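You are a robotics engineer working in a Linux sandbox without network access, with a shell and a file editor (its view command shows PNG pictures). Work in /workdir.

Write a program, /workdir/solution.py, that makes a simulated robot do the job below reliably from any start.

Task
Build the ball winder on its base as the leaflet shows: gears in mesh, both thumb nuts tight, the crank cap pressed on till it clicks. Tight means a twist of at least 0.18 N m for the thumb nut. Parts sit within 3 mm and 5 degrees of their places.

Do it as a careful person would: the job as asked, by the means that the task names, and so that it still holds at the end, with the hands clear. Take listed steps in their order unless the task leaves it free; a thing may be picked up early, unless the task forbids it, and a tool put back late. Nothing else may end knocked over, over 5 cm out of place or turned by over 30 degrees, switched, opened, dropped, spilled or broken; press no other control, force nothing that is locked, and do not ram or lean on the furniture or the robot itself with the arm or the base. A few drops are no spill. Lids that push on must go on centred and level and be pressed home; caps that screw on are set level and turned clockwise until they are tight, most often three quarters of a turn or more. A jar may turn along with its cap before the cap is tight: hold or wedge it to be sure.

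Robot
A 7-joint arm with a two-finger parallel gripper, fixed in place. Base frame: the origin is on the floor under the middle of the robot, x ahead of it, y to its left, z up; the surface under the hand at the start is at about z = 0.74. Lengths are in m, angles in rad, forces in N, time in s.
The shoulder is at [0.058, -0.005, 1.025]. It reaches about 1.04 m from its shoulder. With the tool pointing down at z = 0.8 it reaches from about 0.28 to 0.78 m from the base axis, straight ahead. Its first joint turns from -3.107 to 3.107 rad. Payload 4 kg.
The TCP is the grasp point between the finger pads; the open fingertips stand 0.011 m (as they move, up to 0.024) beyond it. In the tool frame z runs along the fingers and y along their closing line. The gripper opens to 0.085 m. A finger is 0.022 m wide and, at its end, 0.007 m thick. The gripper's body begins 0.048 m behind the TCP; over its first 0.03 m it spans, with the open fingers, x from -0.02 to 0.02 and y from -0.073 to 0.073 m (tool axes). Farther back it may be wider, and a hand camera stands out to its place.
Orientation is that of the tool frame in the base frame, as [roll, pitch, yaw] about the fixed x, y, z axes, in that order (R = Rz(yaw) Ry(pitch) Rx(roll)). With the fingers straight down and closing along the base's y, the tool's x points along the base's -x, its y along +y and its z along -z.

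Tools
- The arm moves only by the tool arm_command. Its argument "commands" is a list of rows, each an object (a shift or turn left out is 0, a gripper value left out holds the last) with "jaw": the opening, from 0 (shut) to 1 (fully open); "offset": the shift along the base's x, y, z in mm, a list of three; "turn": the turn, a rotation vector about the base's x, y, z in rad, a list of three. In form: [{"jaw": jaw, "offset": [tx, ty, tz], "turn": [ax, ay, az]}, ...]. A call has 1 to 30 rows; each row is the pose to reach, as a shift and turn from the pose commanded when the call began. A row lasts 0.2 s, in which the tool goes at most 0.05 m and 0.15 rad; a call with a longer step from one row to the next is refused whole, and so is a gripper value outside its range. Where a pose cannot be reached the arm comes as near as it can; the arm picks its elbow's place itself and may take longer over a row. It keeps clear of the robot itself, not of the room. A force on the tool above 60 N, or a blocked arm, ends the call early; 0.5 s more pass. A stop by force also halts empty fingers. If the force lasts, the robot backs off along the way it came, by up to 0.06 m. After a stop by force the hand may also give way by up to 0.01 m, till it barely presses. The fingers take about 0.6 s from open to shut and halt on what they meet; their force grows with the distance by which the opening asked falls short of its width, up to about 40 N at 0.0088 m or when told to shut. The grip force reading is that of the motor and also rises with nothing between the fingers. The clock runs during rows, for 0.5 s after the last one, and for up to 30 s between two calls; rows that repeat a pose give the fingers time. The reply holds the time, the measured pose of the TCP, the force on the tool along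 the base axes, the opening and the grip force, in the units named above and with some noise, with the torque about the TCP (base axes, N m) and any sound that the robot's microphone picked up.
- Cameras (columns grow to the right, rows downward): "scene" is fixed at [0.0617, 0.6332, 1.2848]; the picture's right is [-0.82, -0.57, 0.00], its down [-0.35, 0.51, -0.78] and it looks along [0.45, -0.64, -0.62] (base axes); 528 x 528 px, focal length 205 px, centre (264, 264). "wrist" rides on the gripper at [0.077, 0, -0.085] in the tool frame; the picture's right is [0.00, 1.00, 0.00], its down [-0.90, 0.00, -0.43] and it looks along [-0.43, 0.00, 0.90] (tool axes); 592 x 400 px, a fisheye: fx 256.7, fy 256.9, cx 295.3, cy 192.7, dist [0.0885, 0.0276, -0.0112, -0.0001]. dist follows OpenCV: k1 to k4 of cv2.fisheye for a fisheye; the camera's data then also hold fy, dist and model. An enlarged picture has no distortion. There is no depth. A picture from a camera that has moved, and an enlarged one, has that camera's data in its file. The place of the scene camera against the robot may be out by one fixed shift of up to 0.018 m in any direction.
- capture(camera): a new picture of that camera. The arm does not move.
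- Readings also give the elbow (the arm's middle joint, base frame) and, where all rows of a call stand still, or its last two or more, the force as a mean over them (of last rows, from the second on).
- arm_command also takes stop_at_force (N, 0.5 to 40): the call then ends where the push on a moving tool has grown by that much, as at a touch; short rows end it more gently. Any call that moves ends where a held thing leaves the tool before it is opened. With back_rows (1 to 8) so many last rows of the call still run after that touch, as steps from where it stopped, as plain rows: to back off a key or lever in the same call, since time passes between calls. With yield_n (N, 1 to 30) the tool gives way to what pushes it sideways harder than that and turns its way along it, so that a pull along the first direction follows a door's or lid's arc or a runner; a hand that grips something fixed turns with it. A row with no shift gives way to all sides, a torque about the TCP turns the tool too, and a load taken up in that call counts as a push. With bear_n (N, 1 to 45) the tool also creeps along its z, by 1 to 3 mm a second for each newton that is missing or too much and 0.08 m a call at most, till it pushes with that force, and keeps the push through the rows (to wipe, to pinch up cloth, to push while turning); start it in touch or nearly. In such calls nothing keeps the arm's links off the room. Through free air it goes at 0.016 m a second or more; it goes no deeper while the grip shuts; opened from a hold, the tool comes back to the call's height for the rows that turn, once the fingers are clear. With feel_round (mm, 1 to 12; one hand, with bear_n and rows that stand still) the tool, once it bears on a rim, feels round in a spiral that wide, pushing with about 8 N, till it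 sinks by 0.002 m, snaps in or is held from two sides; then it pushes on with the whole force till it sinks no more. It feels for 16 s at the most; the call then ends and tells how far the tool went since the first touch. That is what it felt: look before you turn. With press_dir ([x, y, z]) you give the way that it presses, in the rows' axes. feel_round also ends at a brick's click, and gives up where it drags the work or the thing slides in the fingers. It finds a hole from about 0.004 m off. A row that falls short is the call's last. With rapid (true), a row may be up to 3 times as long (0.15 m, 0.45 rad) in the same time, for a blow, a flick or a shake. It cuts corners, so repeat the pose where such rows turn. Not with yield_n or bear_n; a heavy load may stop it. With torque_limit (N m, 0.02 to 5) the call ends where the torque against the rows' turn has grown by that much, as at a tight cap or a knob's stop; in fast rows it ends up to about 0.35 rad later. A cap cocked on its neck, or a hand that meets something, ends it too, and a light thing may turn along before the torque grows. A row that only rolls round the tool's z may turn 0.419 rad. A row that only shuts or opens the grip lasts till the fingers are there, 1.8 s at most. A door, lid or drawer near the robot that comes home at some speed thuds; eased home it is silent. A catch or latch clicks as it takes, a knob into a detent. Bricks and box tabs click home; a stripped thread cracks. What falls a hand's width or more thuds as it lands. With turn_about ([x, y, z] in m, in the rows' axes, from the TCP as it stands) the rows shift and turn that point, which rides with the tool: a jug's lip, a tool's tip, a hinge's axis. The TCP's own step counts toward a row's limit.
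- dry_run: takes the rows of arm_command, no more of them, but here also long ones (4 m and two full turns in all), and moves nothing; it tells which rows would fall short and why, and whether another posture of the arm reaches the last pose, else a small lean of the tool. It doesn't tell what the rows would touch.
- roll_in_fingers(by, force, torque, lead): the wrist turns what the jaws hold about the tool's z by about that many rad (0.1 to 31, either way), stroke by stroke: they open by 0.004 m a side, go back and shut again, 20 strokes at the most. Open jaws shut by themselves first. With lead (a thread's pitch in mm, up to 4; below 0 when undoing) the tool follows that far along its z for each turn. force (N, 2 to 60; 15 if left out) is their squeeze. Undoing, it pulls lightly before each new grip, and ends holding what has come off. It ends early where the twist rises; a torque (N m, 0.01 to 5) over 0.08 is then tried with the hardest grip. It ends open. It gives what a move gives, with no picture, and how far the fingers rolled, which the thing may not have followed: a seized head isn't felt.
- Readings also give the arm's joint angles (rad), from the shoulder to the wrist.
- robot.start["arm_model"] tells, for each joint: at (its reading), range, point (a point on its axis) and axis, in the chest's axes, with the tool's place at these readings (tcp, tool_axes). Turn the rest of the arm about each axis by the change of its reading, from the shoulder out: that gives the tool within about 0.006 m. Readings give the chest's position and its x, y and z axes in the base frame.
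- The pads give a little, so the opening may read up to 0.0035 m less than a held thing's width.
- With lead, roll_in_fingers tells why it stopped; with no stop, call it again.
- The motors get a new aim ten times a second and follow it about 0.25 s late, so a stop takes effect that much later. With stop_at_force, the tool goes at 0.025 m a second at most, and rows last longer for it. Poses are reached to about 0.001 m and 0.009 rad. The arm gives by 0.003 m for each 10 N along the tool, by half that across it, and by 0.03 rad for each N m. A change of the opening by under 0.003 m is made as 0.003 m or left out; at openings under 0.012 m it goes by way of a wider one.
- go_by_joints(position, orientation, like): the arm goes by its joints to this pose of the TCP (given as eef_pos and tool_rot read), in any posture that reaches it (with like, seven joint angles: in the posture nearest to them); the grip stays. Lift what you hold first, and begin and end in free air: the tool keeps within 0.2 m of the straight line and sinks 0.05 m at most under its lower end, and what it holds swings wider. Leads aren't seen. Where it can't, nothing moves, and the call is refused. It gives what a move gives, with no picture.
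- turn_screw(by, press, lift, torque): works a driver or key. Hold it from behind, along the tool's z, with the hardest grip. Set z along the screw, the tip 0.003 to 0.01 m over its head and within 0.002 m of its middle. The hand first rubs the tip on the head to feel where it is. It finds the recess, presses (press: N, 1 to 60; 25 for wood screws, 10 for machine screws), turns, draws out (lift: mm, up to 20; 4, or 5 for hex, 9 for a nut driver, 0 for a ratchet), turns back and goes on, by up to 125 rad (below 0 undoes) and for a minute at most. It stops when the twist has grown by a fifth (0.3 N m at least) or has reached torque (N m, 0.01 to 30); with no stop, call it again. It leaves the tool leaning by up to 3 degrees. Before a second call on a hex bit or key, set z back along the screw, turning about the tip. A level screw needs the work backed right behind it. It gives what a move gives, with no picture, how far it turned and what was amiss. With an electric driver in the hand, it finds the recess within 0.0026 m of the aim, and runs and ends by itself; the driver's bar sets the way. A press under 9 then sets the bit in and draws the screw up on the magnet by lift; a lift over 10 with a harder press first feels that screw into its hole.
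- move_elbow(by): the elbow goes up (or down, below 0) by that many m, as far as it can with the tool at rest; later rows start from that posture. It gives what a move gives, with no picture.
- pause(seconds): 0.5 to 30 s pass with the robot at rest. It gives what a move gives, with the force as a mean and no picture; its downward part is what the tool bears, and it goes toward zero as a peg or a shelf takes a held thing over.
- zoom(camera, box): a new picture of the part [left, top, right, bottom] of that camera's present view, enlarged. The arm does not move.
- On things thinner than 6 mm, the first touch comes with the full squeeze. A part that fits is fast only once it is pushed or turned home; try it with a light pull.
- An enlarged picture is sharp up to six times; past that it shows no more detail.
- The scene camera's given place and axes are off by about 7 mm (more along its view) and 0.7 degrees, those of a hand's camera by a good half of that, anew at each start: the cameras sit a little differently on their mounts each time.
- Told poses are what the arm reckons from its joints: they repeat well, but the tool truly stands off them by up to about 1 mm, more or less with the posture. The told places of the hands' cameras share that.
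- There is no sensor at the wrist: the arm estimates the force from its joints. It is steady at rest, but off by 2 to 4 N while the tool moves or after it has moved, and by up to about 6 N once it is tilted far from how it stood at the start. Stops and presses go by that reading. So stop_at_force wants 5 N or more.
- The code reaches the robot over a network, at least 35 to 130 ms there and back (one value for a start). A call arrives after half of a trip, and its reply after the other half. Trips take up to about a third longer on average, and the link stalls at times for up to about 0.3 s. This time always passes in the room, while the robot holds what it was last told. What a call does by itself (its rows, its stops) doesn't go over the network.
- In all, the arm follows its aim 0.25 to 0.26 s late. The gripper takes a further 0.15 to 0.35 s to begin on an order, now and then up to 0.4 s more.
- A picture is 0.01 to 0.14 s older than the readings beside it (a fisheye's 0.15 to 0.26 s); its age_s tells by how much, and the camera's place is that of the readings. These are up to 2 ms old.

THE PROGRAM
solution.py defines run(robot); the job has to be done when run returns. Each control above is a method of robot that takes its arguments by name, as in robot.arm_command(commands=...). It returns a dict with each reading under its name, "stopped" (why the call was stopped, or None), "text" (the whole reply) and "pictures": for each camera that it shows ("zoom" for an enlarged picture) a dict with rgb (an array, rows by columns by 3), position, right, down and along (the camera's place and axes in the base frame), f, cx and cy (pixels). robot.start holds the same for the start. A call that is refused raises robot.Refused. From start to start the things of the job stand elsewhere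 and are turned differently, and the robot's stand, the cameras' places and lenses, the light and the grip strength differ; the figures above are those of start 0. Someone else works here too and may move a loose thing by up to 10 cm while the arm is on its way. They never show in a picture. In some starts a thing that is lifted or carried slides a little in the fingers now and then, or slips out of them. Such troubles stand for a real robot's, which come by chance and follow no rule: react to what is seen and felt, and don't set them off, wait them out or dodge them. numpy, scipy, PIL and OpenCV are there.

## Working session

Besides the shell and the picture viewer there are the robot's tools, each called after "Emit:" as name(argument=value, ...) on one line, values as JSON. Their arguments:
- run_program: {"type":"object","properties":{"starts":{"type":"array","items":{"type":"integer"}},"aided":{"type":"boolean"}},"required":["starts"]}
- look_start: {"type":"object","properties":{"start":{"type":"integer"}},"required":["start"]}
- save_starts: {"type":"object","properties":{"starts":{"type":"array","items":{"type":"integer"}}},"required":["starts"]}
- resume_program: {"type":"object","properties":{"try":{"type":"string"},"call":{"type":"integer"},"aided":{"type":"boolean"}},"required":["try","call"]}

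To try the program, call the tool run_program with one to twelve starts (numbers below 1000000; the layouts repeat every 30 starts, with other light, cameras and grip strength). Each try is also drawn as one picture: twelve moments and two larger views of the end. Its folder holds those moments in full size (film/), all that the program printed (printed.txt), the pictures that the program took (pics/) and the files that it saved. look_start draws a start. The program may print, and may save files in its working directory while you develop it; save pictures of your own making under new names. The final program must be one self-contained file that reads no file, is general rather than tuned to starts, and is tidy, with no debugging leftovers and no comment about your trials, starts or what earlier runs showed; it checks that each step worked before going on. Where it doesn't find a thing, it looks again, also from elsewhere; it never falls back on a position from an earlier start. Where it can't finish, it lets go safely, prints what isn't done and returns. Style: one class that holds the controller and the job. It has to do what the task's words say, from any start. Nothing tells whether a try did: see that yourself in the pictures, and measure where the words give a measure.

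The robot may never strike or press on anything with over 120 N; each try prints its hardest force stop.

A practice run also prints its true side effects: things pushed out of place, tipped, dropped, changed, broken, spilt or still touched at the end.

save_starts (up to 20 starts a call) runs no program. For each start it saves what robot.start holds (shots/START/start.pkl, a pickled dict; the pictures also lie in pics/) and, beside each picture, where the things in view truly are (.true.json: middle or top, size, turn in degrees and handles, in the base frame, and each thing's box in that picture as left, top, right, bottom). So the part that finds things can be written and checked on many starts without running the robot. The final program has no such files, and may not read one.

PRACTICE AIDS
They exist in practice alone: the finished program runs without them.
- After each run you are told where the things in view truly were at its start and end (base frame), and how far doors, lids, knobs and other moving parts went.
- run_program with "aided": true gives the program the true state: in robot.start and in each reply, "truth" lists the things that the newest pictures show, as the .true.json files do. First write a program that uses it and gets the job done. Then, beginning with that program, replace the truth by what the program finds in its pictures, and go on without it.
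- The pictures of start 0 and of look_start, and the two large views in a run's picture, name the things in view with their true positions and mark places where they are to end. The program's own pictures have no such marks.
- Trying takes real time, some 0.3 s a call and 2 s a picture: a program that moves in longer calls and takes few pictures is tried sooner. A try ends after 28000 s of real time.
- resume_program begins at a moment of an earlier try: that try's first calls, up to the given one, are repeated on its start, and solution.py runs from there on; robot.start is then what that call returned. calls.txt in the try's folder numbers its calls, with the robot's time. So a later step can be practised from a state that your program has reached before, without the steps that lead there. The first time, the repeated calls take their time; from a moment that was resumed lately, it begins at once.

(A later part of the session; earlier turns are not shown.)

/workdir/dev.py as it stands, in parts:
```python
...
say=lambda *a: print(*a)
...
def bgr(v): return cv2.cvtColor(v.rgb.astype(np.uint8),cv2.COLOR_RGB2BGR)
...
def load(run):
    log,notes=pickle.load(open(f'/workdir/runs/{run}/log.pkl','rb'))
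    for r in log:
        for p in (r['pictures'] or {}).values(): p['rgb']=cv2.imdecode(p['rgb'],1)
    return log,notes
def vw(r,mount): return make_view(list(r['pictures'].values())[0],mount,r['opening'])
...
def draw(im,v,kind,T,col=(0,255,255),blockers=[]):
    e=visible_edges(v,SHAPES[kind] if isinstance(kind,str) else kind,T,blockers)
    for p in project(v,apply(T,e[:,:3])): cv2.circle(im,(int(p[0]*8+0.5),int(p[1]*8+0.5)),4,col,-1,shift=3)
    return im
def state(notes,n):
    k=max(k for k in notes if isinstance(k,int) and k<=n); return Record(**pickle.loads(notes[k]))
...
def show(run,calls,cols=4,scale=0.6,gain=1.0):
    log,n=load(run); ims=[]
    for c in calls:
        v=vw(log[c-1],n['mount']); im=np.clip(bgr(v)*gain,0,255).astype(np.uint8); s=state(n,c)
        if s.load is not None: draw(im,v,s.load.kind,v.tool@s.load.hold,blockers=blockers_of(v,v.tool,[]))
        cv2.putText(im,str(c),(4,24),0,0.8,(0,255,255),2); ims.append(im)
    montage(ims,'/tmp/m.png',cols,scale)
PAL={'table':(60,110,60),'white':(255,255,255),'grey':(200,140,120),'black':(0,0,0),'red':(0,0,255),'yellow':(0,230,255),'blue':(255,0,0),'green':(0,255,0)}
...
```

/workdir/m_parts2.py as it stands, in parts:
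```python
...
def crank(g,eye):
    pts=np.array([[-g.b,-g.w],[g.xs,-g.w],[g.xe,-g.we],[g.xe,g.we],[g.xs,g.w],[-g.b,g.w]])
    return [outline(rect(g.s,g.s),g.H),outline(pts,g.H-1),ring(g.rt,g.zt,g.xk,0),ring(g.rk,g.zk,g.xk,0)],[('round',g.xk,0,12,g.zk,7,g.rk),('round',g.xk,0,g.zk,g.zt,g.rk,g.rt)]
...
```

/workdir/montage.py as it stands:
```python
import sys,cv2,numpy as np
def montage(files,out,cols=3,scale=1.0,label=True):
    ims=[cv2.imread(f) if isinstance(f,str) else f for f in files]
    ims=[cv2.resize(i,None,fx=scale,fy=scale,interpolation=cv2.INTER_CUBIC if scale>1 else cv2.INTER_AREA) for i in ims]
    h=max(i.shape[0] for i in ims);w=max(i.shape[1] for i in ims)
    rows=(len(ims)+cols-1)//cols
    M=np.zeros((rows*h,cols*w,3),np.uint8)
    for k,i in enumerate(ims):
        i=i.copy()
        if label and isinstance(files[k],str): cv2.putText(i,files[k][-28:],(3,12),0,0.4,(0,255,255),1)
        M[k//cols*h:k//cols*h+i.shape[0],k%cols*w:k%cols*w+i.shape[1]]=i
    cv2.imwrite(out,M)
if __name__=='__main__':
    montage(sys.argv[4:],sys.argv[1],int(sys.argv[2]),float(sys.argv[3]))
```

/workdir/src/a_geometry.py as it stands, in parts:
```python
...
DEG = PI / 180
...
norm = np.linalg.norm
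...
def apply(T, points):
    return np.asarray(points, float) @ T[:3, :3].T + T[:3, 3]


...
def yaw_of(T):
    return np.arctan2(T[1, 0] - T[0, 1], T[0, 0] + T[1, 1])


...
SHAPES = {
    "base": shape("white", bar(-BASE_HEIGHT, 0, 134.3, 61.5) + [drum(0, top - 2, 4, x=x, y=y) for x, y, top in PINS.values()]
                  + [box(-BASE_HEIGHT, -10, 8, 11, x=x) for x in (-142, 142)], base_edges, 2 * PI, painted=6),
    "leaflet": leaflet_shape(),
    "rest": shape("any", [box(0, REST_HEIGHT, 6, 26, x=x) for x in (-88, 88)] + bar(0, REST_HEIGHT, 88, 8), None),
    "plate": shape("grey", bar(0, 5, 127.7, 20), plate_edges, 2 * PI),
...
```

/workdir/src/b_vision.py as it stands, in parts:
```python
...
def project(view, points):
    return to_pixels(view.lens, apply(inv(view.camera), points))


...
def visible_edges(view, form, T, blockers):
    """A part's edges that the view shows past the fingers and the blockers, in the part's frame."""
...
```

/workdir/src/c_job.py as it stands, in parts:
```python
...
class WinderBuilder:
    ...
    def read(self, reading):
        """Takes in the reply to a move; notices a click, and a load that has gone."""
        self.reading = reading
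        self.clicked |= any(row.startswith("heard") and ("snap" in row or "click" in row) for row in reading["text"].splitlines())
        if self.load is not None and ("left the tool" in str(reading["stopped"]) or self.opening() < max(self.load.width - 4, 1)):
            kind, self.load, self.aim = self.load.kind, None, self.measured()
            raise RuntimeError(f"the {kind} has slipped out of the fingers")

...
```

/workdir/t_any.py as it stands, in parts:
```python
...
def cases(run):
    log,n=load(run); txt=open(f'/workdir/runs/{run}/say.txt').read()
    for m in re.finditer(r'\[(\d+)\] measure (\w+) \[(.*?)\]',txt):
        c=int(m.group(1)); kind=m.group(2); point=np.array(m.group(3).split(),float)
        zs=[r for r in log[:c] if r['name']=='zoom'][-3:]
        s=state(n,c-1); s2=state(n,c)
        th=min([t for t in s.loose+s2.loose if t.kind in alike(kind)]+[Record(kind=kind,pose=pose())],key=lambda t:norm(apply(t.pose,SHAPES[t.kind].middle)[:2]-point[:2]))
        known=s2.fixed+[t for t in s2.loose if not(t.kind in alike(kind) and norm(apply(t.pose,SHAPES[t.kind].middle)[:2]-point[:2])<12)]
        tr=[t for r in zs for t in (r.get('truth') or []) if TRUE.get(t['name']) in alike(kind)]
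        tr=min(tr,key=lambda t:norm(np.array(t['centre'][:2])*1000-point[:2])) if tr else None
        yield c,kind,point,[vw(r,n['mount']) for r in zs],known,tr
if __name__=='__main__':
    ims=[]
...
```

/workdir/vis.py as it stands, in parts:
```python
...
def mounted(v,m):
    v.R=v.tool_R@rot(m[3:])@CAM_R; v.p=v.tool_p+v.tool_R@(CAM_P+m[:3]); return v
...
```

Emit:
run_program(starts=[28,29,31,32,33,34,36,38], aided=true)

```text
start 28: the program ran to its end; ended at 1113 s after 497 calls; force stops 0; side effects: none; picture: runs/030_start28/film.png
truly, at the start (base frame, m): large gear middle [0.612, 0.351, 0.76], turned 5.0 degrees; middle gear middle [0.512, 0.237, 0.75], turned -107.0 degrees; small gear middle [0.403, 0.109, 0.76], turned -157.0 degrees; bridge plate middle [0.687, 0.078, 0.754], turned -85.0 degrees; spacer middle [0.528, 0.118, 0.752], turned 49.0 degrees; spacer middle [0.607, -0.435, 0.752], turned 93.0 degrees; crank middle [0.712, -0.183, 0.764], turned 32.0 degrees; winding cone middle [0.738, -0.335, 0.784], turned -180.0 degrees; yarn guide middle [0.538, -0.446, 0.791], turned -119.0 degrees; thumb nut middle [0.725, -0.115, 0.747], turned 146.0 degrees; thumb nut middle [0.488, -0.1, 0.747], turned 45.0 degrees; crank cap middle [0.487, -0.179, 0.748], turned 13.0 degrees
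truly, at the end (base frame, m): large gear middle [0.585, -0.145, 0.779], turned -4.0 degrees; middle gear middle [0.585, -0.082, 0.768], turned -169.0 degrees; bridge plate middle [0.585, -0.1, 0.782], turned -90.0 degrees; crank middle [0.564, -0.144, 0.809], turned 176.0 degrees; winding cone middle [0.585, -0.045, 0.83], turned -106.0 degrees; yarn guide middle [0.632, 0.018, 0.807], turned -90.0 degrees; thumb nut middle [0.585, 0.015, 0.792], turned 158.0 degrees; thumb nut middle [0.585, -0.215, 0.792], turned -6.0 degrees; crank cap middle [0.585, -0.145, 0.808], turned 69.0 degrees; plate rest middle [0.686, 0.078, 0.746], turned -85.0 degrees; leaflet middle [0.884, -0.1, 0.873], turned -90.0 degrees
Mishap: the cap has slipped out of the fingers
The ball winder is built.
cpu 227 calls 497 time 1112.8

start 29: the program ran to its end; ended at 983 s after 431 calls; force stops 0; side effects: none; picture: runs/030_start29/film.png
truly, at the start (base frame, m): large gear middle [0.508, 0.138, 0.76], turned 18.0 degrees; middle gear middle [0.645, 0.242, 0.75], turned -39.0 degrees; small gear middle [0.647, 0.133, 0.76], turned 30.0 degrees; bridge plate middle [0.757, 0.17, 0.754], turned -83.0 degrees; spacer middle [0.594, -0.437, 0.752], turned 153.0 degrees; spacer middle [0.457, -0.106, 0.752], turned 25.0 degrees; crank middle [0.458, -0.484, 0.764], turned -90.0 degrees; winding cone middle [0.751, -0.046, 0.784], turned -3.0 degrees; yarn guide middle [0.718, -0.404, 0.791], turned -97.0 degrees; thumb nut middle [0.535, -0.13, 0.747], turned -115.0 degrees; thumb nut middle [0.434, -0.161, 0.747], turned -80.0 degrees; crank cap middle [0.78, -0.305, 0.748], turned -61.0 degrees
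truly, at the end (base frame, m): large gear middle [0.635, -0.095, 0.779], turned 0.0 degrees; middle gear middle [0.635, -0.032, 0.768], turned 2.0 degrees; bridge plate middle [0.636, -0.05, 0.782], turned -90.0 degrees; spacer middle [0.635, 0.065, 0.768], turned 84.0 degrees; crank middle [0.614, -0.095, 0.809], turned -180.0 degrees; winding cone middle [0.635, 0.005, 0.83], turned 59.0 degrees; yarn guide middle [0.682, 0.068, 0.807], turned -90.0 degrees; thumb nut middle [0.635, 0.065, 0.792], turned -103.0 degrees; thumb nut middle [0.635, -0.165, 0.792], turned -91.0 degrees; crank cap middle [0.635, -0.095, 0.808], turned -30.0 degrees; plate rest middle [0.757, 0.17, 0.746], turned -83.0 degrees; leaflet middle [0.92, -0.026, 0.873], turned -90.0 degrees
The ball winder is built.
cpu 162 calls 431 time 983.4

start 31: the program ran to its end; ended at 1212 s after 556 calls; force stops 0; side effects: none; picture: runs/030_start31/film.png
truly, at the start (base frame, m): large gear middle [0.61, 0.438, 0.76], turned 107.0 degrees; middle gear middle [0.476, 0.372, 0.75], turned 72.0 degrees; small gear middle [0.465, 0.225, 0.76], turned -11.0 degrees; bridge plate middle [0.737, 0.355, 0.754], turned -86.0 degrees; spacer middle [0.508, 0.073, 0.752], turned -99.0 degrees; spacer middle [0.498, 0.115, 0.752], turned -40.0 degrees; crank middle [0.542, -0.173, 0.764], turned 2.0 degrees; winding cone middle [0.733, 0.049, 0.784], turned 70.0 degrees; yarn guide middle [0.751, -0.158, 0.791], turned -119.0 degrees; thumb nut middle [0.756, -0.247, 0.747], turned 150.0 degrees; thumb nut middle [0.766, 0.155, 0.747], turned 116.0 degrees; crank cap middle [0.399, -0.079, 0.748], turned 151.0 degrees; plate rest middle [0.737, 0.355, 0.746], turned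 -86.0 degrees
truly, at the end (base frame, m): large gear middle [0.635, 0.105, 0.779], turned 90.0 degrees; middle gear middle [0.635, 0.168, 0.768], turned 121.0 degrees; bridge plate middle [0.635, 0.151, 0.782], turned -90.0 degrees; spacer middle [0.635, 0.265, 0.768], turned -69.0 degrees; crank middle [0.613, 0.105, 0.809], turned -180.0 degrees; winding cone middle [0.634, 0.206, 0.83], turned 151.0 degrees; yarn guide middle [0.682, 0.268, 0.807], turned -90.0 degrees; thumb nut middle [0.635, 0.265, 0.792], turned 153.0 degrees; thumb nut middle [0.635, 0.035, 0.792], turned 80.0 degrees; crank cap middle [0.635, 0.105, 0.808], turned 165.0 degrees; plate rest middle [0.737, 0.355, 0.746], turned -86.0 degrees; leaflet middle [0.932, 0.154, 0.873], turned -90.0 degrees
Mishap: the fingers did not close on the large
Mishap: the nut does not seem to sit in its place
Mishap: the crank does not go home
The ball winder is built.
cpu 228 calls 556 time 1211.9

start 32: the program ran to its end; ended at 628 s after 305 calls; force stops 0; side effects: none; picture: runs/030_start32/film.png
truly, at the start (base frame, m): large gear middle [0.546, -0.054, 0.76], turned 55.0 degrees; middle gear middle [0.652, -0.155, 0.75], turned 171.0 degrees; small gear middle [0.496, -0.24, 0.76], turned -77.0 degrees; bridge plate middle [0.745, -0.25, 0.754], turned -107.0 degrees; spacer middle [0.406, -0.626, 0.752], turned 59.0 degrees; spacer middle [0.323, -0.473, 0.752], turned 96.0 degrees; crank middle [0.605, -0.486, 0.764], turned 19.0 degrees; winding cone middle [0.464, -0.578, 0.784], turned -166.0 degrees; yarn guide middle [0.211, -0.684, 0.791], turned -99.0 degrees; thumb nut middle [0.23, -0.583, 0.747], turned 108.0 degrees; thumb nut middle [0.197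, -0.795, 0.747], turned -158.0 degrees; crank cap middle [0.349, -0.612, 0.748], turned -21.0 degrees; plate rest middle [0.745, -0.25, 0.746], turned -107.0 degrees
truly, at the end (base frame, m): large gear middle [0.453, -0.446, 0.778], turned 45.0 degrees; small gear middle [0.524, -0.375, 0.778], turned -15.0 degrees; bridge plate middle [0.485, -0.414, 0.782], turned -135.0 degrees; spacer middle [0.566, -0.333, 0.768], turned 160.0 degrees; crank middle [0.605, -0.486, 0.764], turned 19.0 degrees; winding cone middle [0.464, -0.578, 0.784], turned -166.0 degrees; yarn guide middle [0.158, -0.646, 0.749], turned -127.0 degrees; thumb nut middle [0.403, -0.495, 0.792], turned 93.0 degrees; thumb nut middle [0.547, -0.733, 0.753], turned -21.0 degrees; crank cap middle [0.349, -0.612, 0.748], turned -21.0 degrees; leaflet middle [0.712, -0.586, 0.873], turned -135.0 degrees
Mishap: the nut has slipped out of the fingers
Mishap: there is no room to grip the nut
Mishap: there is no room to grip the nut
Mishap: there is no room to grip the nut
Mishap: there is no room to grip the nut
Mishap: there is no room to grip the nut
Mishap: there is no room to grip the nut
Stopped: no way was found to go on. Not mounted: nut (left), crank (large), cap (large), cone (small), guide (corner).
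cpu 117 calls 305 time 628.1

start 33: the program ran to its end; ended at 972 s after 421 calls; force stops 0; side effects: none; picture: runs/030_start33/film.png
truly, at the start (base frame, m): large gear middle [0.441, 0.216, 0.76], turned -108.0 degrees; middle gear middle [0.54, 0.448, 0.75], turned 178.0 degrees; small gear middle [0.613, 0.344, 0.76], turned 28.0 degrees; bridge plate middle [0.76, 0.34, 0.754], turned -90.0 degrees; spacer middle [0.919, -0.136, 0.752], turned 43.0 degrees; spacer middle [0.704, -0.28, 0.752], turned 21.0 degrees; crank middle [0.521, -0.226, 0.764], turned 69.0 degrees; winding cone middle [0.532, 0.056, 0.784], turned 122.0 degrees; yarn guide middle [0.766, -0.207, 0.791], turned -59.0 degrees; thumb nut middle [0.689, -0.194, 0.747], turned -101.0 degrees; thumb nut middle [0.583, -0.127, 0.747], turned 178.0 degrees; crank cap middle [0.344, -0.111, 0.748], turned 121.0 degrees
truly, at the end (base frame, m): large gear middle [0.635, 0.055, 0.779], turned -89.0 degrees; middle gear middle [0.635, 0.118, 0.768], turned -139.0 degrees; bridge plate middle [0.636, 0.1, 0.782], turned -90.0 degrees; crank middle [0.614, 0.055, 0.809], turned -179.0 degrees; winding cone middle [0.635, 0.156, 0.83], turned -180.0 degrees; yarn guide middle [0.682, 0.218, 0.807], turned -90.0 degrees; thumb nut middle [0.635, 0.215, 0.792], turned -64.0 degrees; thumb nut middle [0.635, -0.015, 0.792], turned 161.0 degrees; crank cap middle [0.635, 0.055, 0.808], turned 137.0 degrees; plate rest middle [0.76, 0.34, 0.746], turned -90.0 degrees; leaflet middle [0.907, 0.133, 0.873], turned -91.0 degrees
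The ball winder is built.
cpu 168 calls 421 time 972.0

start 34: the program ran to its end; ended at 1081 s after 487 calls; force stops 0; side effects: none; picture: runs/030_start34/film.png
truly, at the start (base frame, m): large gear middle [0.558, 0.202, 0.76], turned 128.0 degrees; middle gear middle [0.399, 0.073, 0.75], turned -85.0 degrees; small gear middle [0.567, 0.315, 0.76], turned -125.0 degrees; bridge plate middle [0.71, 0.24, 0.754], turned -90.0 degrees; spacer middle [0.598, -0.383, 0.752], turned 73.0 degrees; spacer middle [0.644, -0.318, 0.752], turned -144.0 degrees; crank middle [0.439, -0.183, 0.764], turned 148.0 degrees; winding cone middle [0.675, -0.242, 0.784], turned -178.0 degrees; yarn guide middle [0.521, -0.284, 0.791], turned -92.0 degrees; thumb nut middle [0.509, -0.021, 0.747], turned -135.0 degrees; thumb nut middle [0.817, -0.316, 0.747], turned 58.0 degrees; crank cap middle [0.322, -0.258, 0.748], turned -19.0 degrees; plate rest middle [0.71, 0.24, 0.746], turned -90.0 degrees
truly, at the end (base frame, m): large gear middle [0.585, -0.045, 0.779], turned 87.0 degrees; middle gear middle [0.585, 0.018, 0.768], turned -30.0 degrees; bridge plate middle [0.586, 0.0, 0.782], turned -90.0 degrees; spacer middle [0.585, 0.115, 0.768], turned 150.0 degrees; crank middle [0.564, -0.044, 0.809], turned 177.0 degrees; winding cone middle [0.585, 0.056, 0.83], turned -163.0 degrees; yarn guide middle [0.632, 0.118, 0.807], turned -90.0 degrees; thumb nut middle [0.585, -0.115, 0.792], turned 179.0 degrees; thumb nut middle [0.585, 0.115, 0.792], turned 40.0 degrees; crank cap middle [0.585, -0.045, 0.808], turned 24.0 degrees; plate rest middle [0.711, 0.24, 0.746], turned -90.0 degrees; leaflet middle [0.865, -0.007, 0.873],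 turned -91.0 degrees
Mishap: the crank does not go home
The ball winder is built.
cpu 179 calls 487 time 1081.3

start 36: the program ran to its end; ended at 1094 s after 500 calls; force stops 0; side effects: none; picture: runs/030_start36/film.png
truly, at the start (base frame, m): large gear middle [0.558, 0.463, 0.76], turned -86.0 degrees; middle gear middle [0.448, 0.331, 0.75], turned -163.0 degrees; small gear middle [0.475, 0.176, 0.76], turned 15.0 degrees; bridge plate middle [0.679, 0.361, 0.754], turned -85.0 degrees; spacer middle [0.843, -0.295, 0.752], turned -144.0 degrees; crank middle [0.527, -0.094, 0.764], turned 130.0 degrees; winding cone middle [0.793, -0.371, 0.784], turned 106.0 degrees; yarn guide middle [0.572, -0.249, 0.791], turned -75.0 degrees; thumb nut middle [0.5, 0.081, 0.747], turned -30.0 degrees; thumb nut middle [0.565, -0.303, 0.747], turned 26.0 degrees; crank cap middle [0.503, -0.204, 0.748], turned -74.0 degrees
truly, at the end (base frame, m): large gear middle [0.635, 0.005, 0.779], turned -90.0 degrees; middle gear middle [0.635, 0.068, 0.768], turned -117.0 degrees; bridge plate middle [0.635, 0.05, 0.782], turned -90.0 degrees; spacer middle [0.635, 0.165, 0.768], turned -68.0 degrees; crank middle [0.614, 0.005, 0.809], turned 180.0 degrees; winding cone middle [0.635, 0.106, 0.83], turned 177.0 degrees; yarn guide middle [0.682, 0.168, 0.807], turned -90.0 degrees; thumb nut middle [0.635, -0.065, 0.792], turned -71.0 degrees; thumb nut middle [0.635, 0.165, 0.792], turned 89.0 degrees; crank cap middle [0.635, 0.005, 0.808], turned -67.0 degrees; plate rest middle [0.679, 0.361, 0.746], turned -84.0 degrees; leaflet middle [0.926, 0.062, 0.873], turned -90.0 degrees
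Mishap: the crank does not go home
The ball winder is built.
cpu 166 calls 500 time 1093.6

start 38: the program ran to its end; ended at 1017 s after 450 calls; force stops 0; side effects: none; picture: runs/030_start38/film.png
truly, at the start (base frame, m): large gear middle [0.514, 0.423, 0.76], turned 0.0 degrees; middle gear middle [0.548, 0.568, 0.75], turned -25.0 degrees; small gear middle [0.632, 0.628, 0.76], turned -30.0 degrees; bridge plate middle [0.691, 0.431, 0.754], turned -86.0 degrees; spacer middle [0.485, 0.135, 0.752], turned -65.0 degrees; spacer middle [0.666, 0.089, 0.752], turned 30.0 degrees; crank middle [0.652, -0.222, 0.764], turned 101.0 degrees; winding cone middle [0.459, -0.255, 0.784], turned -13.0 degrees; yarn guide middle [0.64, -0.073, 0.791], turned -113.0 degrees; thumb nut middle [0.541, -0.133, 0.747], turned 91.0 degrees; thumb nut middle [0.589, -0.116, 0.747], turned 120.0 degrees; crank cap middle [0.657, 0.022, 0.748], turned 178.0 degrees; plate rest middle [0.691, 0.431, 0.746], turned -86.0 degrees
truly, at the end (base frame, m): large gear middle [0.585, 0.155, 0.779], turned 5.0 degrees; middle gear middle [0.585, 0.218, 0.768], turned 9.0 degrees; bridge plate middle [0.586, 0.201, 0.782], turned -90.0 degrees; spacer middle [0.585, 0.316, 0.768], turned -35.0 degrees; crank middle [0.564, 0.154, 0.809], turned -175.0 degrees; winding cone middle [0.585, 0.255, 0.83], turned 135.0 degrees; yarn guide middle [0.632, 0.318, 0.807], turned -90.0 degrees; thumb nut middle [0.585, 0.085, 0.792], turned 102.0 degrees; thumb nut middle [0.585, 0.315, 0.792], turned 117.0 degrees; crank cap middle [0.585, 0.155, 0.808], turned -167.0 degrees; plate rest middle [0.691, 0.431, 0.746], turned -86.0 degrees; leaflet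 middle [0.884, 0.2, 0.873], turned -90.0 degrees
Mishap: the fingers did not close on the middle
The ball winder is built.
cpu 157 calls 450 time 1017.2
```

```bash
cd /workdir; awk '/== nut left/,0' runs/030_start32/say.txt | grep -v ' fit' | cut -c1-170 | head -22;  for r in 31 34 36; do awk '/== crank/,/TROUBLE/' runs/030_start$r/say.txt | grep -v -E ' fit|sight' | cut -c1-100 | head -14; done; grep -B7 -A14 'TROUBLE the nut' runs/030_start31/say.txt | grep -v ' fit' | cut -c1-130
```

```text
[221] == nut left 29
[224] examine nut [0.86] [ 195.94 -794.9   740.  ] -0.4 moved [-0.86  0.72]
[224] take nut [801.15 -80.33 769.84   4.95  15.    -0.  ] 38.0 False 47
[228] width 25.5 29.1
[229] held 0.98 [-2.29  0.08 30.17] planned [-2.59 -0.   30.19] turn [ 0.24  0.29 -0.2 ]
[229] put down nut 0 [634.56 -72.32 769.78  -2.93  14.71   0.  ]
[230] TROUBLE the nut has slipped out of the fingers
[235] recovered [('cone', [464.0, -579.0], 0.92), ('crank', [587.0, -493.0], 0.79), ('cap', [350.0, -617.0], 0.79), ('guide', [190.0, -671.0], 0.7), ('nut', [551.0, -729.
[243] measure nut [ 546.66 -730.93  748.53]
[243] measured nut 0.71 [ 543.59 -739.5   750.84] 87 42
[243] TROUBLE there is no room to grip the nut
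[247] recovered [('nut', [544.0, -740.0], 0.72), ('cone', [464.0, -578.0], 0.9), ('crank', [585.0, -492.0], 0.84), ('cap', [350.0, -617.0], 0.78), ('guide', [190.0, -671.
[255] measure nut [ 546.4  -731.46  751.23]
[255] measured nut 0.7 [ 543.22 -739.21  751.93] 88 17
[255] TROUBLE there is no room to grip the nut
[259] recovered [('nut', [543.0, -739.0], 0.7), ('cone', [464.0, -578.0], 0.92), ('crank', [586.0, -493.0], 0.83), ('cap', [350.0, -617.0], 0.76), ('guide', [190.0, -671.
[267] measure nut [ 545.88 -731.12  752.3 ]
[267] measured nut 0.71 [ 543.38 -739.44  751.89] 88 -19
[267] TROUBLE there is no room to grip the nut
[271] recovered [('nut', [543.0, -739.0], 0.69), ('cone', [463.0, -578.0], 0.91), ('crank', [587.0, -493.0], 0.83), ('cap', [350.0, -617.0], 0.75), ('guide', [190.0, -671
[279] measure nut [ 546.03 -731.34  752.2 ]
[279] measured nut 0.72 [ 542.97 -739.27  752.48] 89 3
[407] == crank large 29.5
[410] examine crank [0.75] [ 521.6  -174.05  740.  ] 1.8 moved [-0.91 -2.39]
[410] take crank [535.2  -18.82 786.43 -69.43  -0.    -0.  ] 29.0 False 48
[414] width 18.3 20.9
[415] held 0.58 [ 0.12 43.74 47.06] planned [-0.   45.   46.43] turn [ 0.27 -0.09 -0.91]
[415] put down crank 0 [541.99 -10.73 787.12  -5.18   0.1   -0.  ]
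[417] lower -0.3 [-1.0, -0.1, 2.1] 
[422] examine crank [0.54] [ 580.78 -143.15  740.  ] 74.0 moved [ 0.07 -0.12]
[422] take crank [540.1  -15.37 770.77 -90.64  -0.     0.  ] 39.0 True 35
[426] width 26.7 21.1
[427] held 0.67 [ 0.82  0.49 30.81] planned [ 0.   -0.   30.77] turn [ 0.1  -0.08  0.84]
[427] goal [583.29  10.42 816.29  -9.64   0.08  -0.1 ]
[429] load 0.67 0.58 [ 0.32 -0.12  0.  ] 0.1
[429]   slid? 0.64 [-0.35 -0.19  0.22] [-0.12 -1.62 -0.4 ]
[357] == crank large 29.5
[360] examine crank [0.72] [ 456.58 -194.03  740.  ] 147.7 moved [-0.24  0.31]
[360] take crank [441.5  -26.07 770.77  -6.18  -0.     0.  ] 39.0 True 29
[364] width 26.7 40.5
[365] held 0.61 [ 0.32 -0.02 30.54] planned [ 0.   -0.   30.77] turn [ 0.3   0.18 -0.19]
[365] goal [526.88  -4.88 816.11   5.17  -0.18  -0.3 ]
[367] load 0.61 0.71 [ 0.55 -0.05  0.  ] 0.2
[367] align [ -0.9   -0.35 -11.82] [-0.94  4.04 -3.77]
[369] load 0.61 0.73 [-0.02 -0.03 -0.  ] 0.0
[369] align [0.12 0.19 0.26] [ 1.77 -1.43 -2.59]
[370] lower 13.9 [-1.1, -1.7, 2.7] stopped in row 12: the force o
[372] lower 13.8 [-0.2, -0.1, 1.4] stopped in row 5: the force on
[374] lower 13.8 [-0.1, 0.4, 1.8] stopped in row 6: the force on
[376] lower 14.0 [-0.3, -0.5, 1.6] stopped in row 6: the force on
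[359] == crank large 29.5
[362] examine crank [0.79] [ 540.59 -109.29  740.  ] 130.1 moved [ 0.59 -1.57]
[362] take crank [492.87 -12.81 770.77 -37.14  -0.     0.  ] 39.0 True 30
[366] width 26.9 30.8
[367] held 0.67 [ 0.33  0.13 30.71] planned [ 0.   -0.   30.77] turn [0.39 0.11 0.39]
[367] goal [575.06   0.56 816.21  -0.46  -0.11  -0.39]
[369] load 0.67 0.56 [ 0.39 -0.12 -0.  ] 0.3
[369]   slid? 0.7 [-2.92 -0.27  2.98] [-0.04 -3.5  -0.39]
[369] align [ 0.67  0.01 -8.56] [  0.88 -63.77   0.09]
[371] load 0.7 0.73 [-0.01 -0.   -0.  ] -0.0
[371] align [ 0.11 -0.1  -0.33] [-1.25  5.25  0.09]
[372] lower 11.3 [-0.4, 0.3, 1.2] stopped in row 14: the force o
[374] lower 11.3 [-1.3, 0.8, 0.9] stopped in row 5: the force on
[376] lower 11.3 [-1.8, 2.1, 0.2] stopped in row 7: the force on
[306] stroke 1.9 [-1.8, -1.3, 2.1] [-0.09, -0.08, 0.03] None
[311] stroke 5.5 [-1.4, -1.8, 0.0] [-0.23, 0.1, 0.14] None
[316] stroke 9.1 [-1.5, -2.2, 0.7] [-0.17, 0.13, 0.07] None
[321] stroke 10.2 [0.3, -0.9, -0.3] [-0.24, 0.16, -0.06] stopped in row 4: the torque grew by the amount asked; the commanded pose
[326] tight 0.26 [-0.15, -0.02, 0.15] stopped in row 3: the torque grew by the amount asked; the commanded pose is now the measure
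[329] sight 0.88 [-0.04 -0.59  0.  ]
[329] confirm nut 0.95 [0.01 0.34 6.13] -5.5
[329] TROUBLE the nut does not seem to sit in its place
[333] recovered [('nut', [635.0, 265.0], 0.99), ('cap', [398.0, -79.0], 0.74), ('cone', [733.0, 48.0], 0.97), ('guide', [752.0, -1
[341] measure nut [634.51 265.09 793.51]
```

View /workdir/runs/030_start32/film.png

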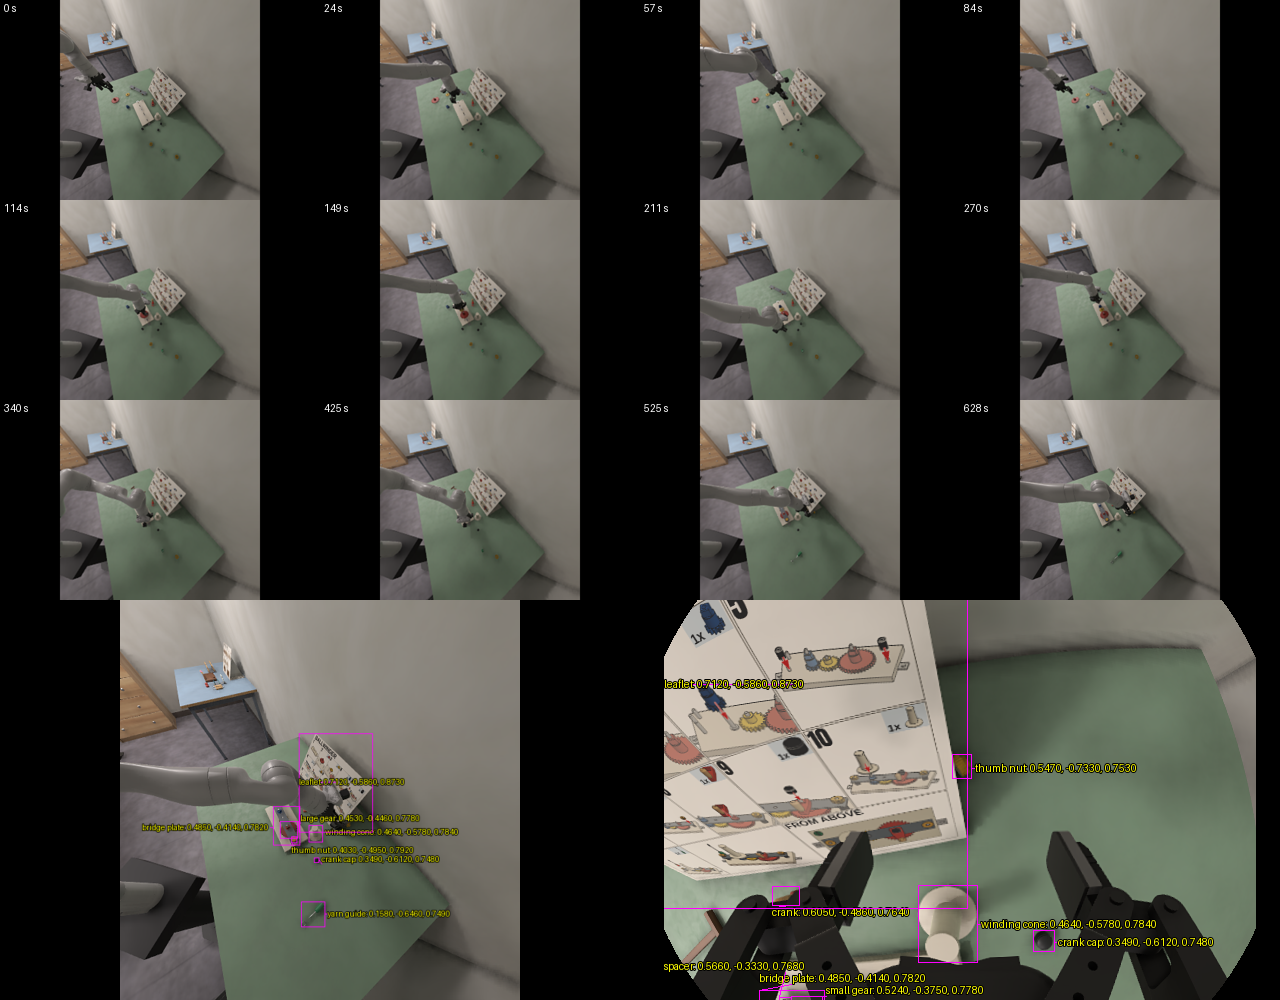

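```bash
cd /workdir; cat > /tmp/g7.py <<'E'
from dev import *
import sys
exec(open('/workdir/src/c_job.py').read())
ims=[]
for run,cs in (('030_start34',(365,367,369)),('030_start36',(367,369,371)),('030_start31',(427,429,431))):
  log,n=load(run)
  for c in cs:
    s=state(n,c+1 if c!=cs[0] else c+2); view=vw(log[c-1],n['mount']); s=state(n,c)
    if s.load is None: s=state(n,c+1)
    T=view.tool@s.load.hold
    im=np.clip(bgr(view)*1.2,0,255).astype(np.uint8); draw(im,view,'crank',T); cv2.putText(im,f'{run[-2:]} {c}',(4,24),0,0.8,(0,255,255),2); ims.append(im)
    print(run,c,[(t['name'][:5],t['centre'],t['yaw'],t['tilt']) for t in log[c-1]['truth'] if t['name'] in('crank','large gear')], apply(T,(20.3,0,24)),round(yaw_of(T)/DEG,1),round(yaw_of(s.mounted['large','large'].pose)/DEG,1))
montage(ims,'/tmp/m.png',3,0.7)
E
python /tmp/g7.py;  for r in 31 34; do awk '/== crank/,/TROUBLE/' runs/030_start$r/say.txt | grep -E 'lower|sight|align|slid' | cut -c1-60 | tr '\n' '|' | sed 's/stopped in row [0-9]*: the f[a-z ]*//g'; echo; done
```

```text
030_start34 365 [('large', [0.585, -0.045, 0.778], 90.0, 0), ('crank', [0.439, -0.183, 0.764], 148.0, 0)] [ 439.86 -183.74  764.11] 148.0 0.5
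030_start34 367 [('large', [0.585, -0.045, 0.778], 90.0, 0), ('crank', [0.564, -0.045, 0.85], -180.0, 0)] [565.27 -45.1  849.82] -179.3 0.5
030_start34 369 [('large', [0.585, -0.045, 0.778], 90.0, 0), ('crank', [0.563, -0.045, 0.838], -180.0, 0)] [564.47 -45.47 837.85] -179.4 0.5
030_start36 367 [('large', [0.635, 0.005, 0.778], -90.0, 0), ('crank', [0.527, -0.094, 0.764], 130.0, 0)] [528.04 -94.3  764.14] 129.6 -0.3
030_start36 369 [('large', [0.635, 0.005, 0.778], -90.0, 0), ('crank', [0.614, 0.005, 0.85], 180.0, 0)] [613.55   5.21 847.91] 179.7 -0.3
030_start36 371 [('large', [0.635, 0.005, 0.778], -90.0, 0), ('crank', [0.615, 0.005, 0.84], 180.0, 4)] [614.79   5.77 838.22] 179.7 -0.3
030_start31 427 [('large', [0.635, 0.106, 0.778], 90.0, 0), ('crank', [0.586, -0.124, 0.764], 74.0, 0)] [ 585.54 -124.37  764.09] 73.2 -0.1
030_start31 429 [('large', [0.635, 0.106, 0.778], 90.0, 0), ('crank', [0.613, 0.106, 0.851], -179.0, 0)] [613.83 105.31 850.67] -180.0 -0.1
030_start31 431 [('large', [0.635, 0.106, 0.778], 90.0, 0), ('crank', [0.614, 0.105, 0.837], -179.0, 0)] [616.36 104.36 839.37] -179.8 -0.1
[417] lower -0.3 [-1.0, -0.1, 2.1] |[429]   slid? 0.64 [-0.35 -0.19  0.22] [-0.12 -1.62 -0.4 ]|[429] sight 0.72 [-0.27 -0.19  0.  ]|[429] align [  0.14  -0.52 -12.69] [ 0.3   0.21 -1.27]|[431]   slid? 0.84 [ 2.1   0.03 -1.79] [ 0.17 -0.33 -0.2 ]|[431] sight 0.75 [-0.25  0.21  0.  ]|[431] align [-2.4   0.81 -1.3 ] [-2.68 -5.58 -3.82]|[433] sight 0.74 [-0.24  0.3   0.  ]|[433] align [-0.11 -0.01 -0.13] [ 1.38  1.88 -2.47]|[434] lower 15.4 [-0.3, 0.3, 0.4] |[436] lower 15.4 [-0.2, 0.3, 0.1] |[438] lower 15.3 [-0.4, -1.0, 1.2] |[440] lower 15.3 [0.6, -1.2, 1.4] |[442] lower 15.7 [-0.1, -1.1, 1.6] |[444] lower 15.5 [-0.7, 0.9, 0.7] |[446] lower 15.5 [-0.8, -0.2, 1.1] |[448] lower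 15.4 [-0.7, -0.2, -0.2] |[450] lower 15.5 [0.4, -0.6, 1.5] |[452] lower 15.5 [-1.1, -0.1, 0.9] |[454] lower 15.4 [-0.4, -0.1, 0.9] |[456] lower 15.5 [-0.1, -0.7, -0.3] |
[367] sight 0.79 [-0.54 -0.24  0.  ]|[367] align [ -0.9   -0.35 -11.82] [-0.94  4.04 -3.77]|[369] sight 0.79 [-0.29 -0.08  0.  ]|[369] align [0.12 0.19 0.26] [ 1.77 -1.43 -2.59]|[370] lower 13.9 [-1.1, -1.7, 2.7] |[372] lower 13.8 [-0.2, -0.1, 1.4] |[374] lower 13.8 [-0.1, 0.4, 1.8] |[376] lower 14.0 [-0.3, -0.5, 1.6] |[378] lower 13.9 [0.3, -0.2, 1.4] |[380] lower 13.7 [0.2, -0.3, 1.4] |[382] lower 13.9 [-0.2, -0.8, 0.5] |[384] lower 13.8 [-0.4, -0.7, 1.0] |[386] lower 13.9 [-0.1, -0.8, 1.2] |[388] lower 14.1 [0.6, -0.4, 1.3] |[390] lower 14.1 [-0.2, 0.0, 0.6] |[392] lower 13.9 [-0.3, -0.4, 1.3] |
```

View /tmp/m.png

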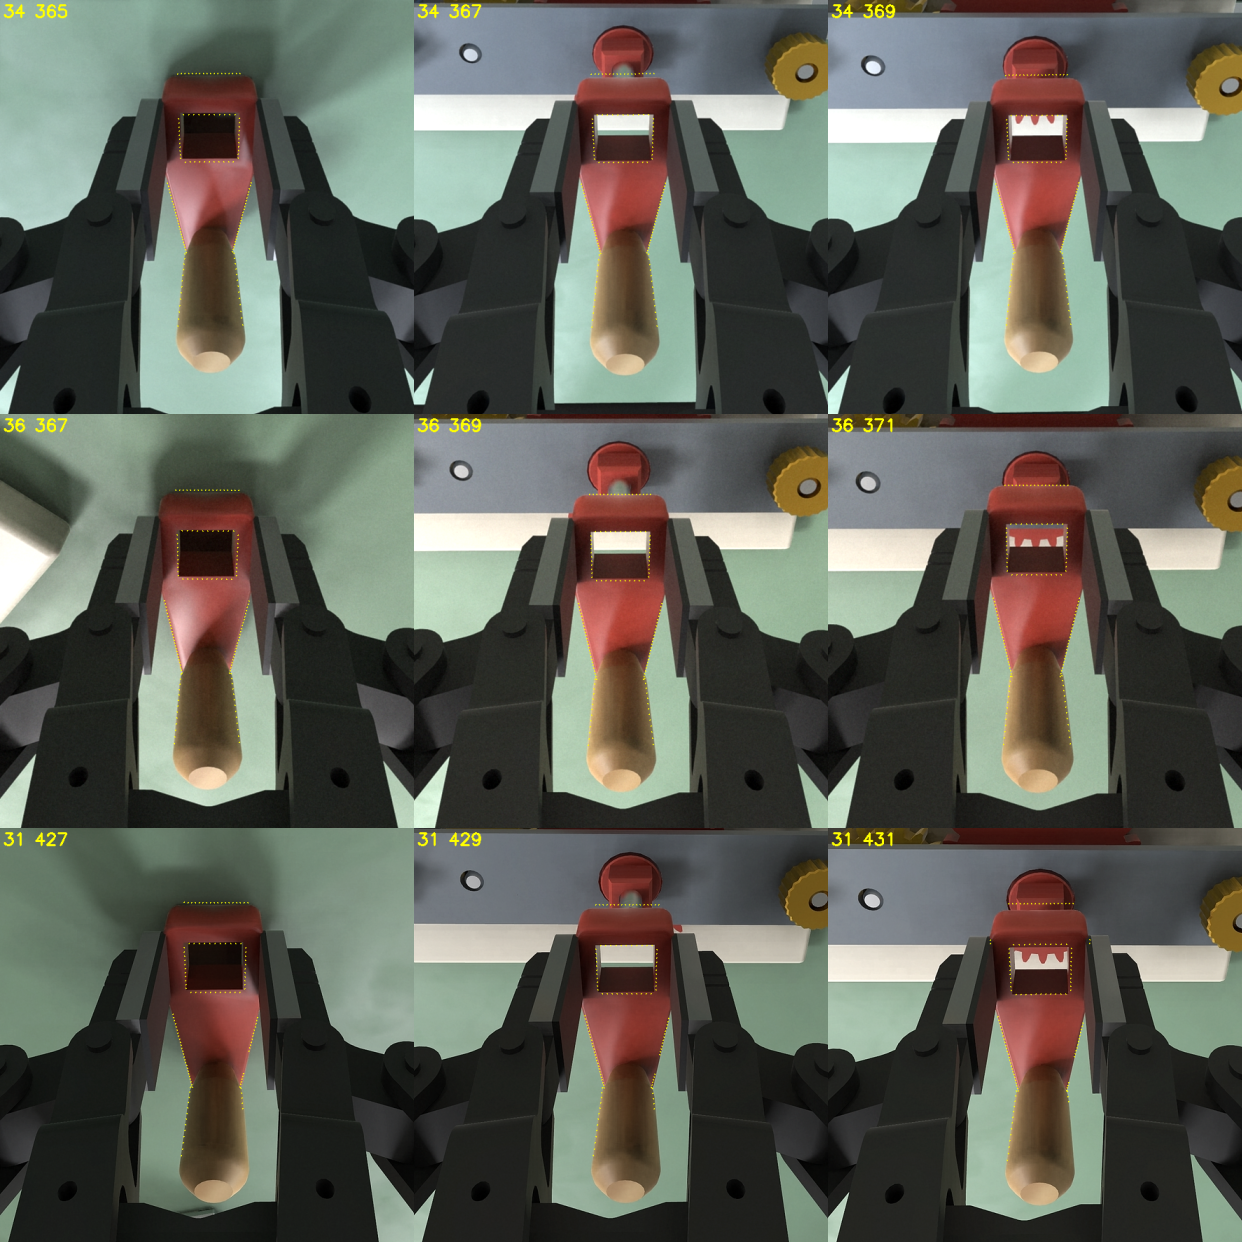

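```bash
cd /workdir; cat > /tmp/cr.py <<'E'
from dev import *
import re
def crank_cases(runs):
    out=[]
    for run in runs:
        log,n=load(run); txt=open(f'/workdir/runs/{run}/say.txt').read()
        sec=txt[txt.index('== crank'):txt.index('== cap')] if '== cap' in txt else ''
        for m in re.finditer(r'\[(\d+)\] (examine|held|load|confirm) ',sec):
            c,w=int(m.group(1)),m.group(2); view=vw(log[c-1],n['mount']); view.edge_maps=None
            s=state(n,c); s1=state(n,c+1)
            if w=='examine': T=[t for t in s.loose if t.kind=='crank'][0].pose
            elif w=='confirm':
                if ('crank','large') not in s.mounted: continue
                T=s.mounted['crank','large'].pose
            else:
                ld=s.load or s1.load
                if ld is None: continue
                T=view.tool@ld.hold
            tr=[t for t in log[c-1]['truth'] if t['name']=='crank']
            out.append(Record(run=run,c=c,what=w,view=view,T=T,true=tr[0] if tr else None,fixed=s.fixed))
    return out
if __name__=='__main__':
    runs=[d.split('/')[-1] for d in sorted(glob.glob('/workdir/runs/029*')+glob.glob('/workdir/runs/030*')) if '32' not in d]
    cs=crank_cases(runs); pickle.dump(cs,open('/tmp/crank.pkl','wb')); print(len(cs))
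    ims=[]
    for x in [x for x in cs if x.what=='examine'][:3]+[x for x in cs if x.what=='confirm'][:3]:
        p=project(x.view,apply(x.T,(18,0,12))); h=int(45*x.view.lens.focal[0]/norm(x.T[:3,3]-x.view.camera[:3,3]))
        im=(255*(np.clip(bgr(x.view)/255.,0,1)**0.7)).astype(np.uint8); k=420/(2*h)
        M=np.array([[k,0,210-k*p[0]],[0,k,210-k*p[1]]]); im=cv2.warpAffine(im,M,(420,420),flags=cv2.INTER_CUBIC)
        e=visible_edges(x.view,SHAPES['crank'],x.T,[])
        for q in project(x.view,apply(x.T,e[:,:3]))@M[:,:2].T+M[:,2]: cv2.circle(im,(int(q[0]*8),int(q[1]*8)),6,(0,255,255),-1,shift=3)
        ims.append(im)
    montage(ims,'/tmp/m.png',3,1)
E
python /tmp/cr.py
```

```text
93
```

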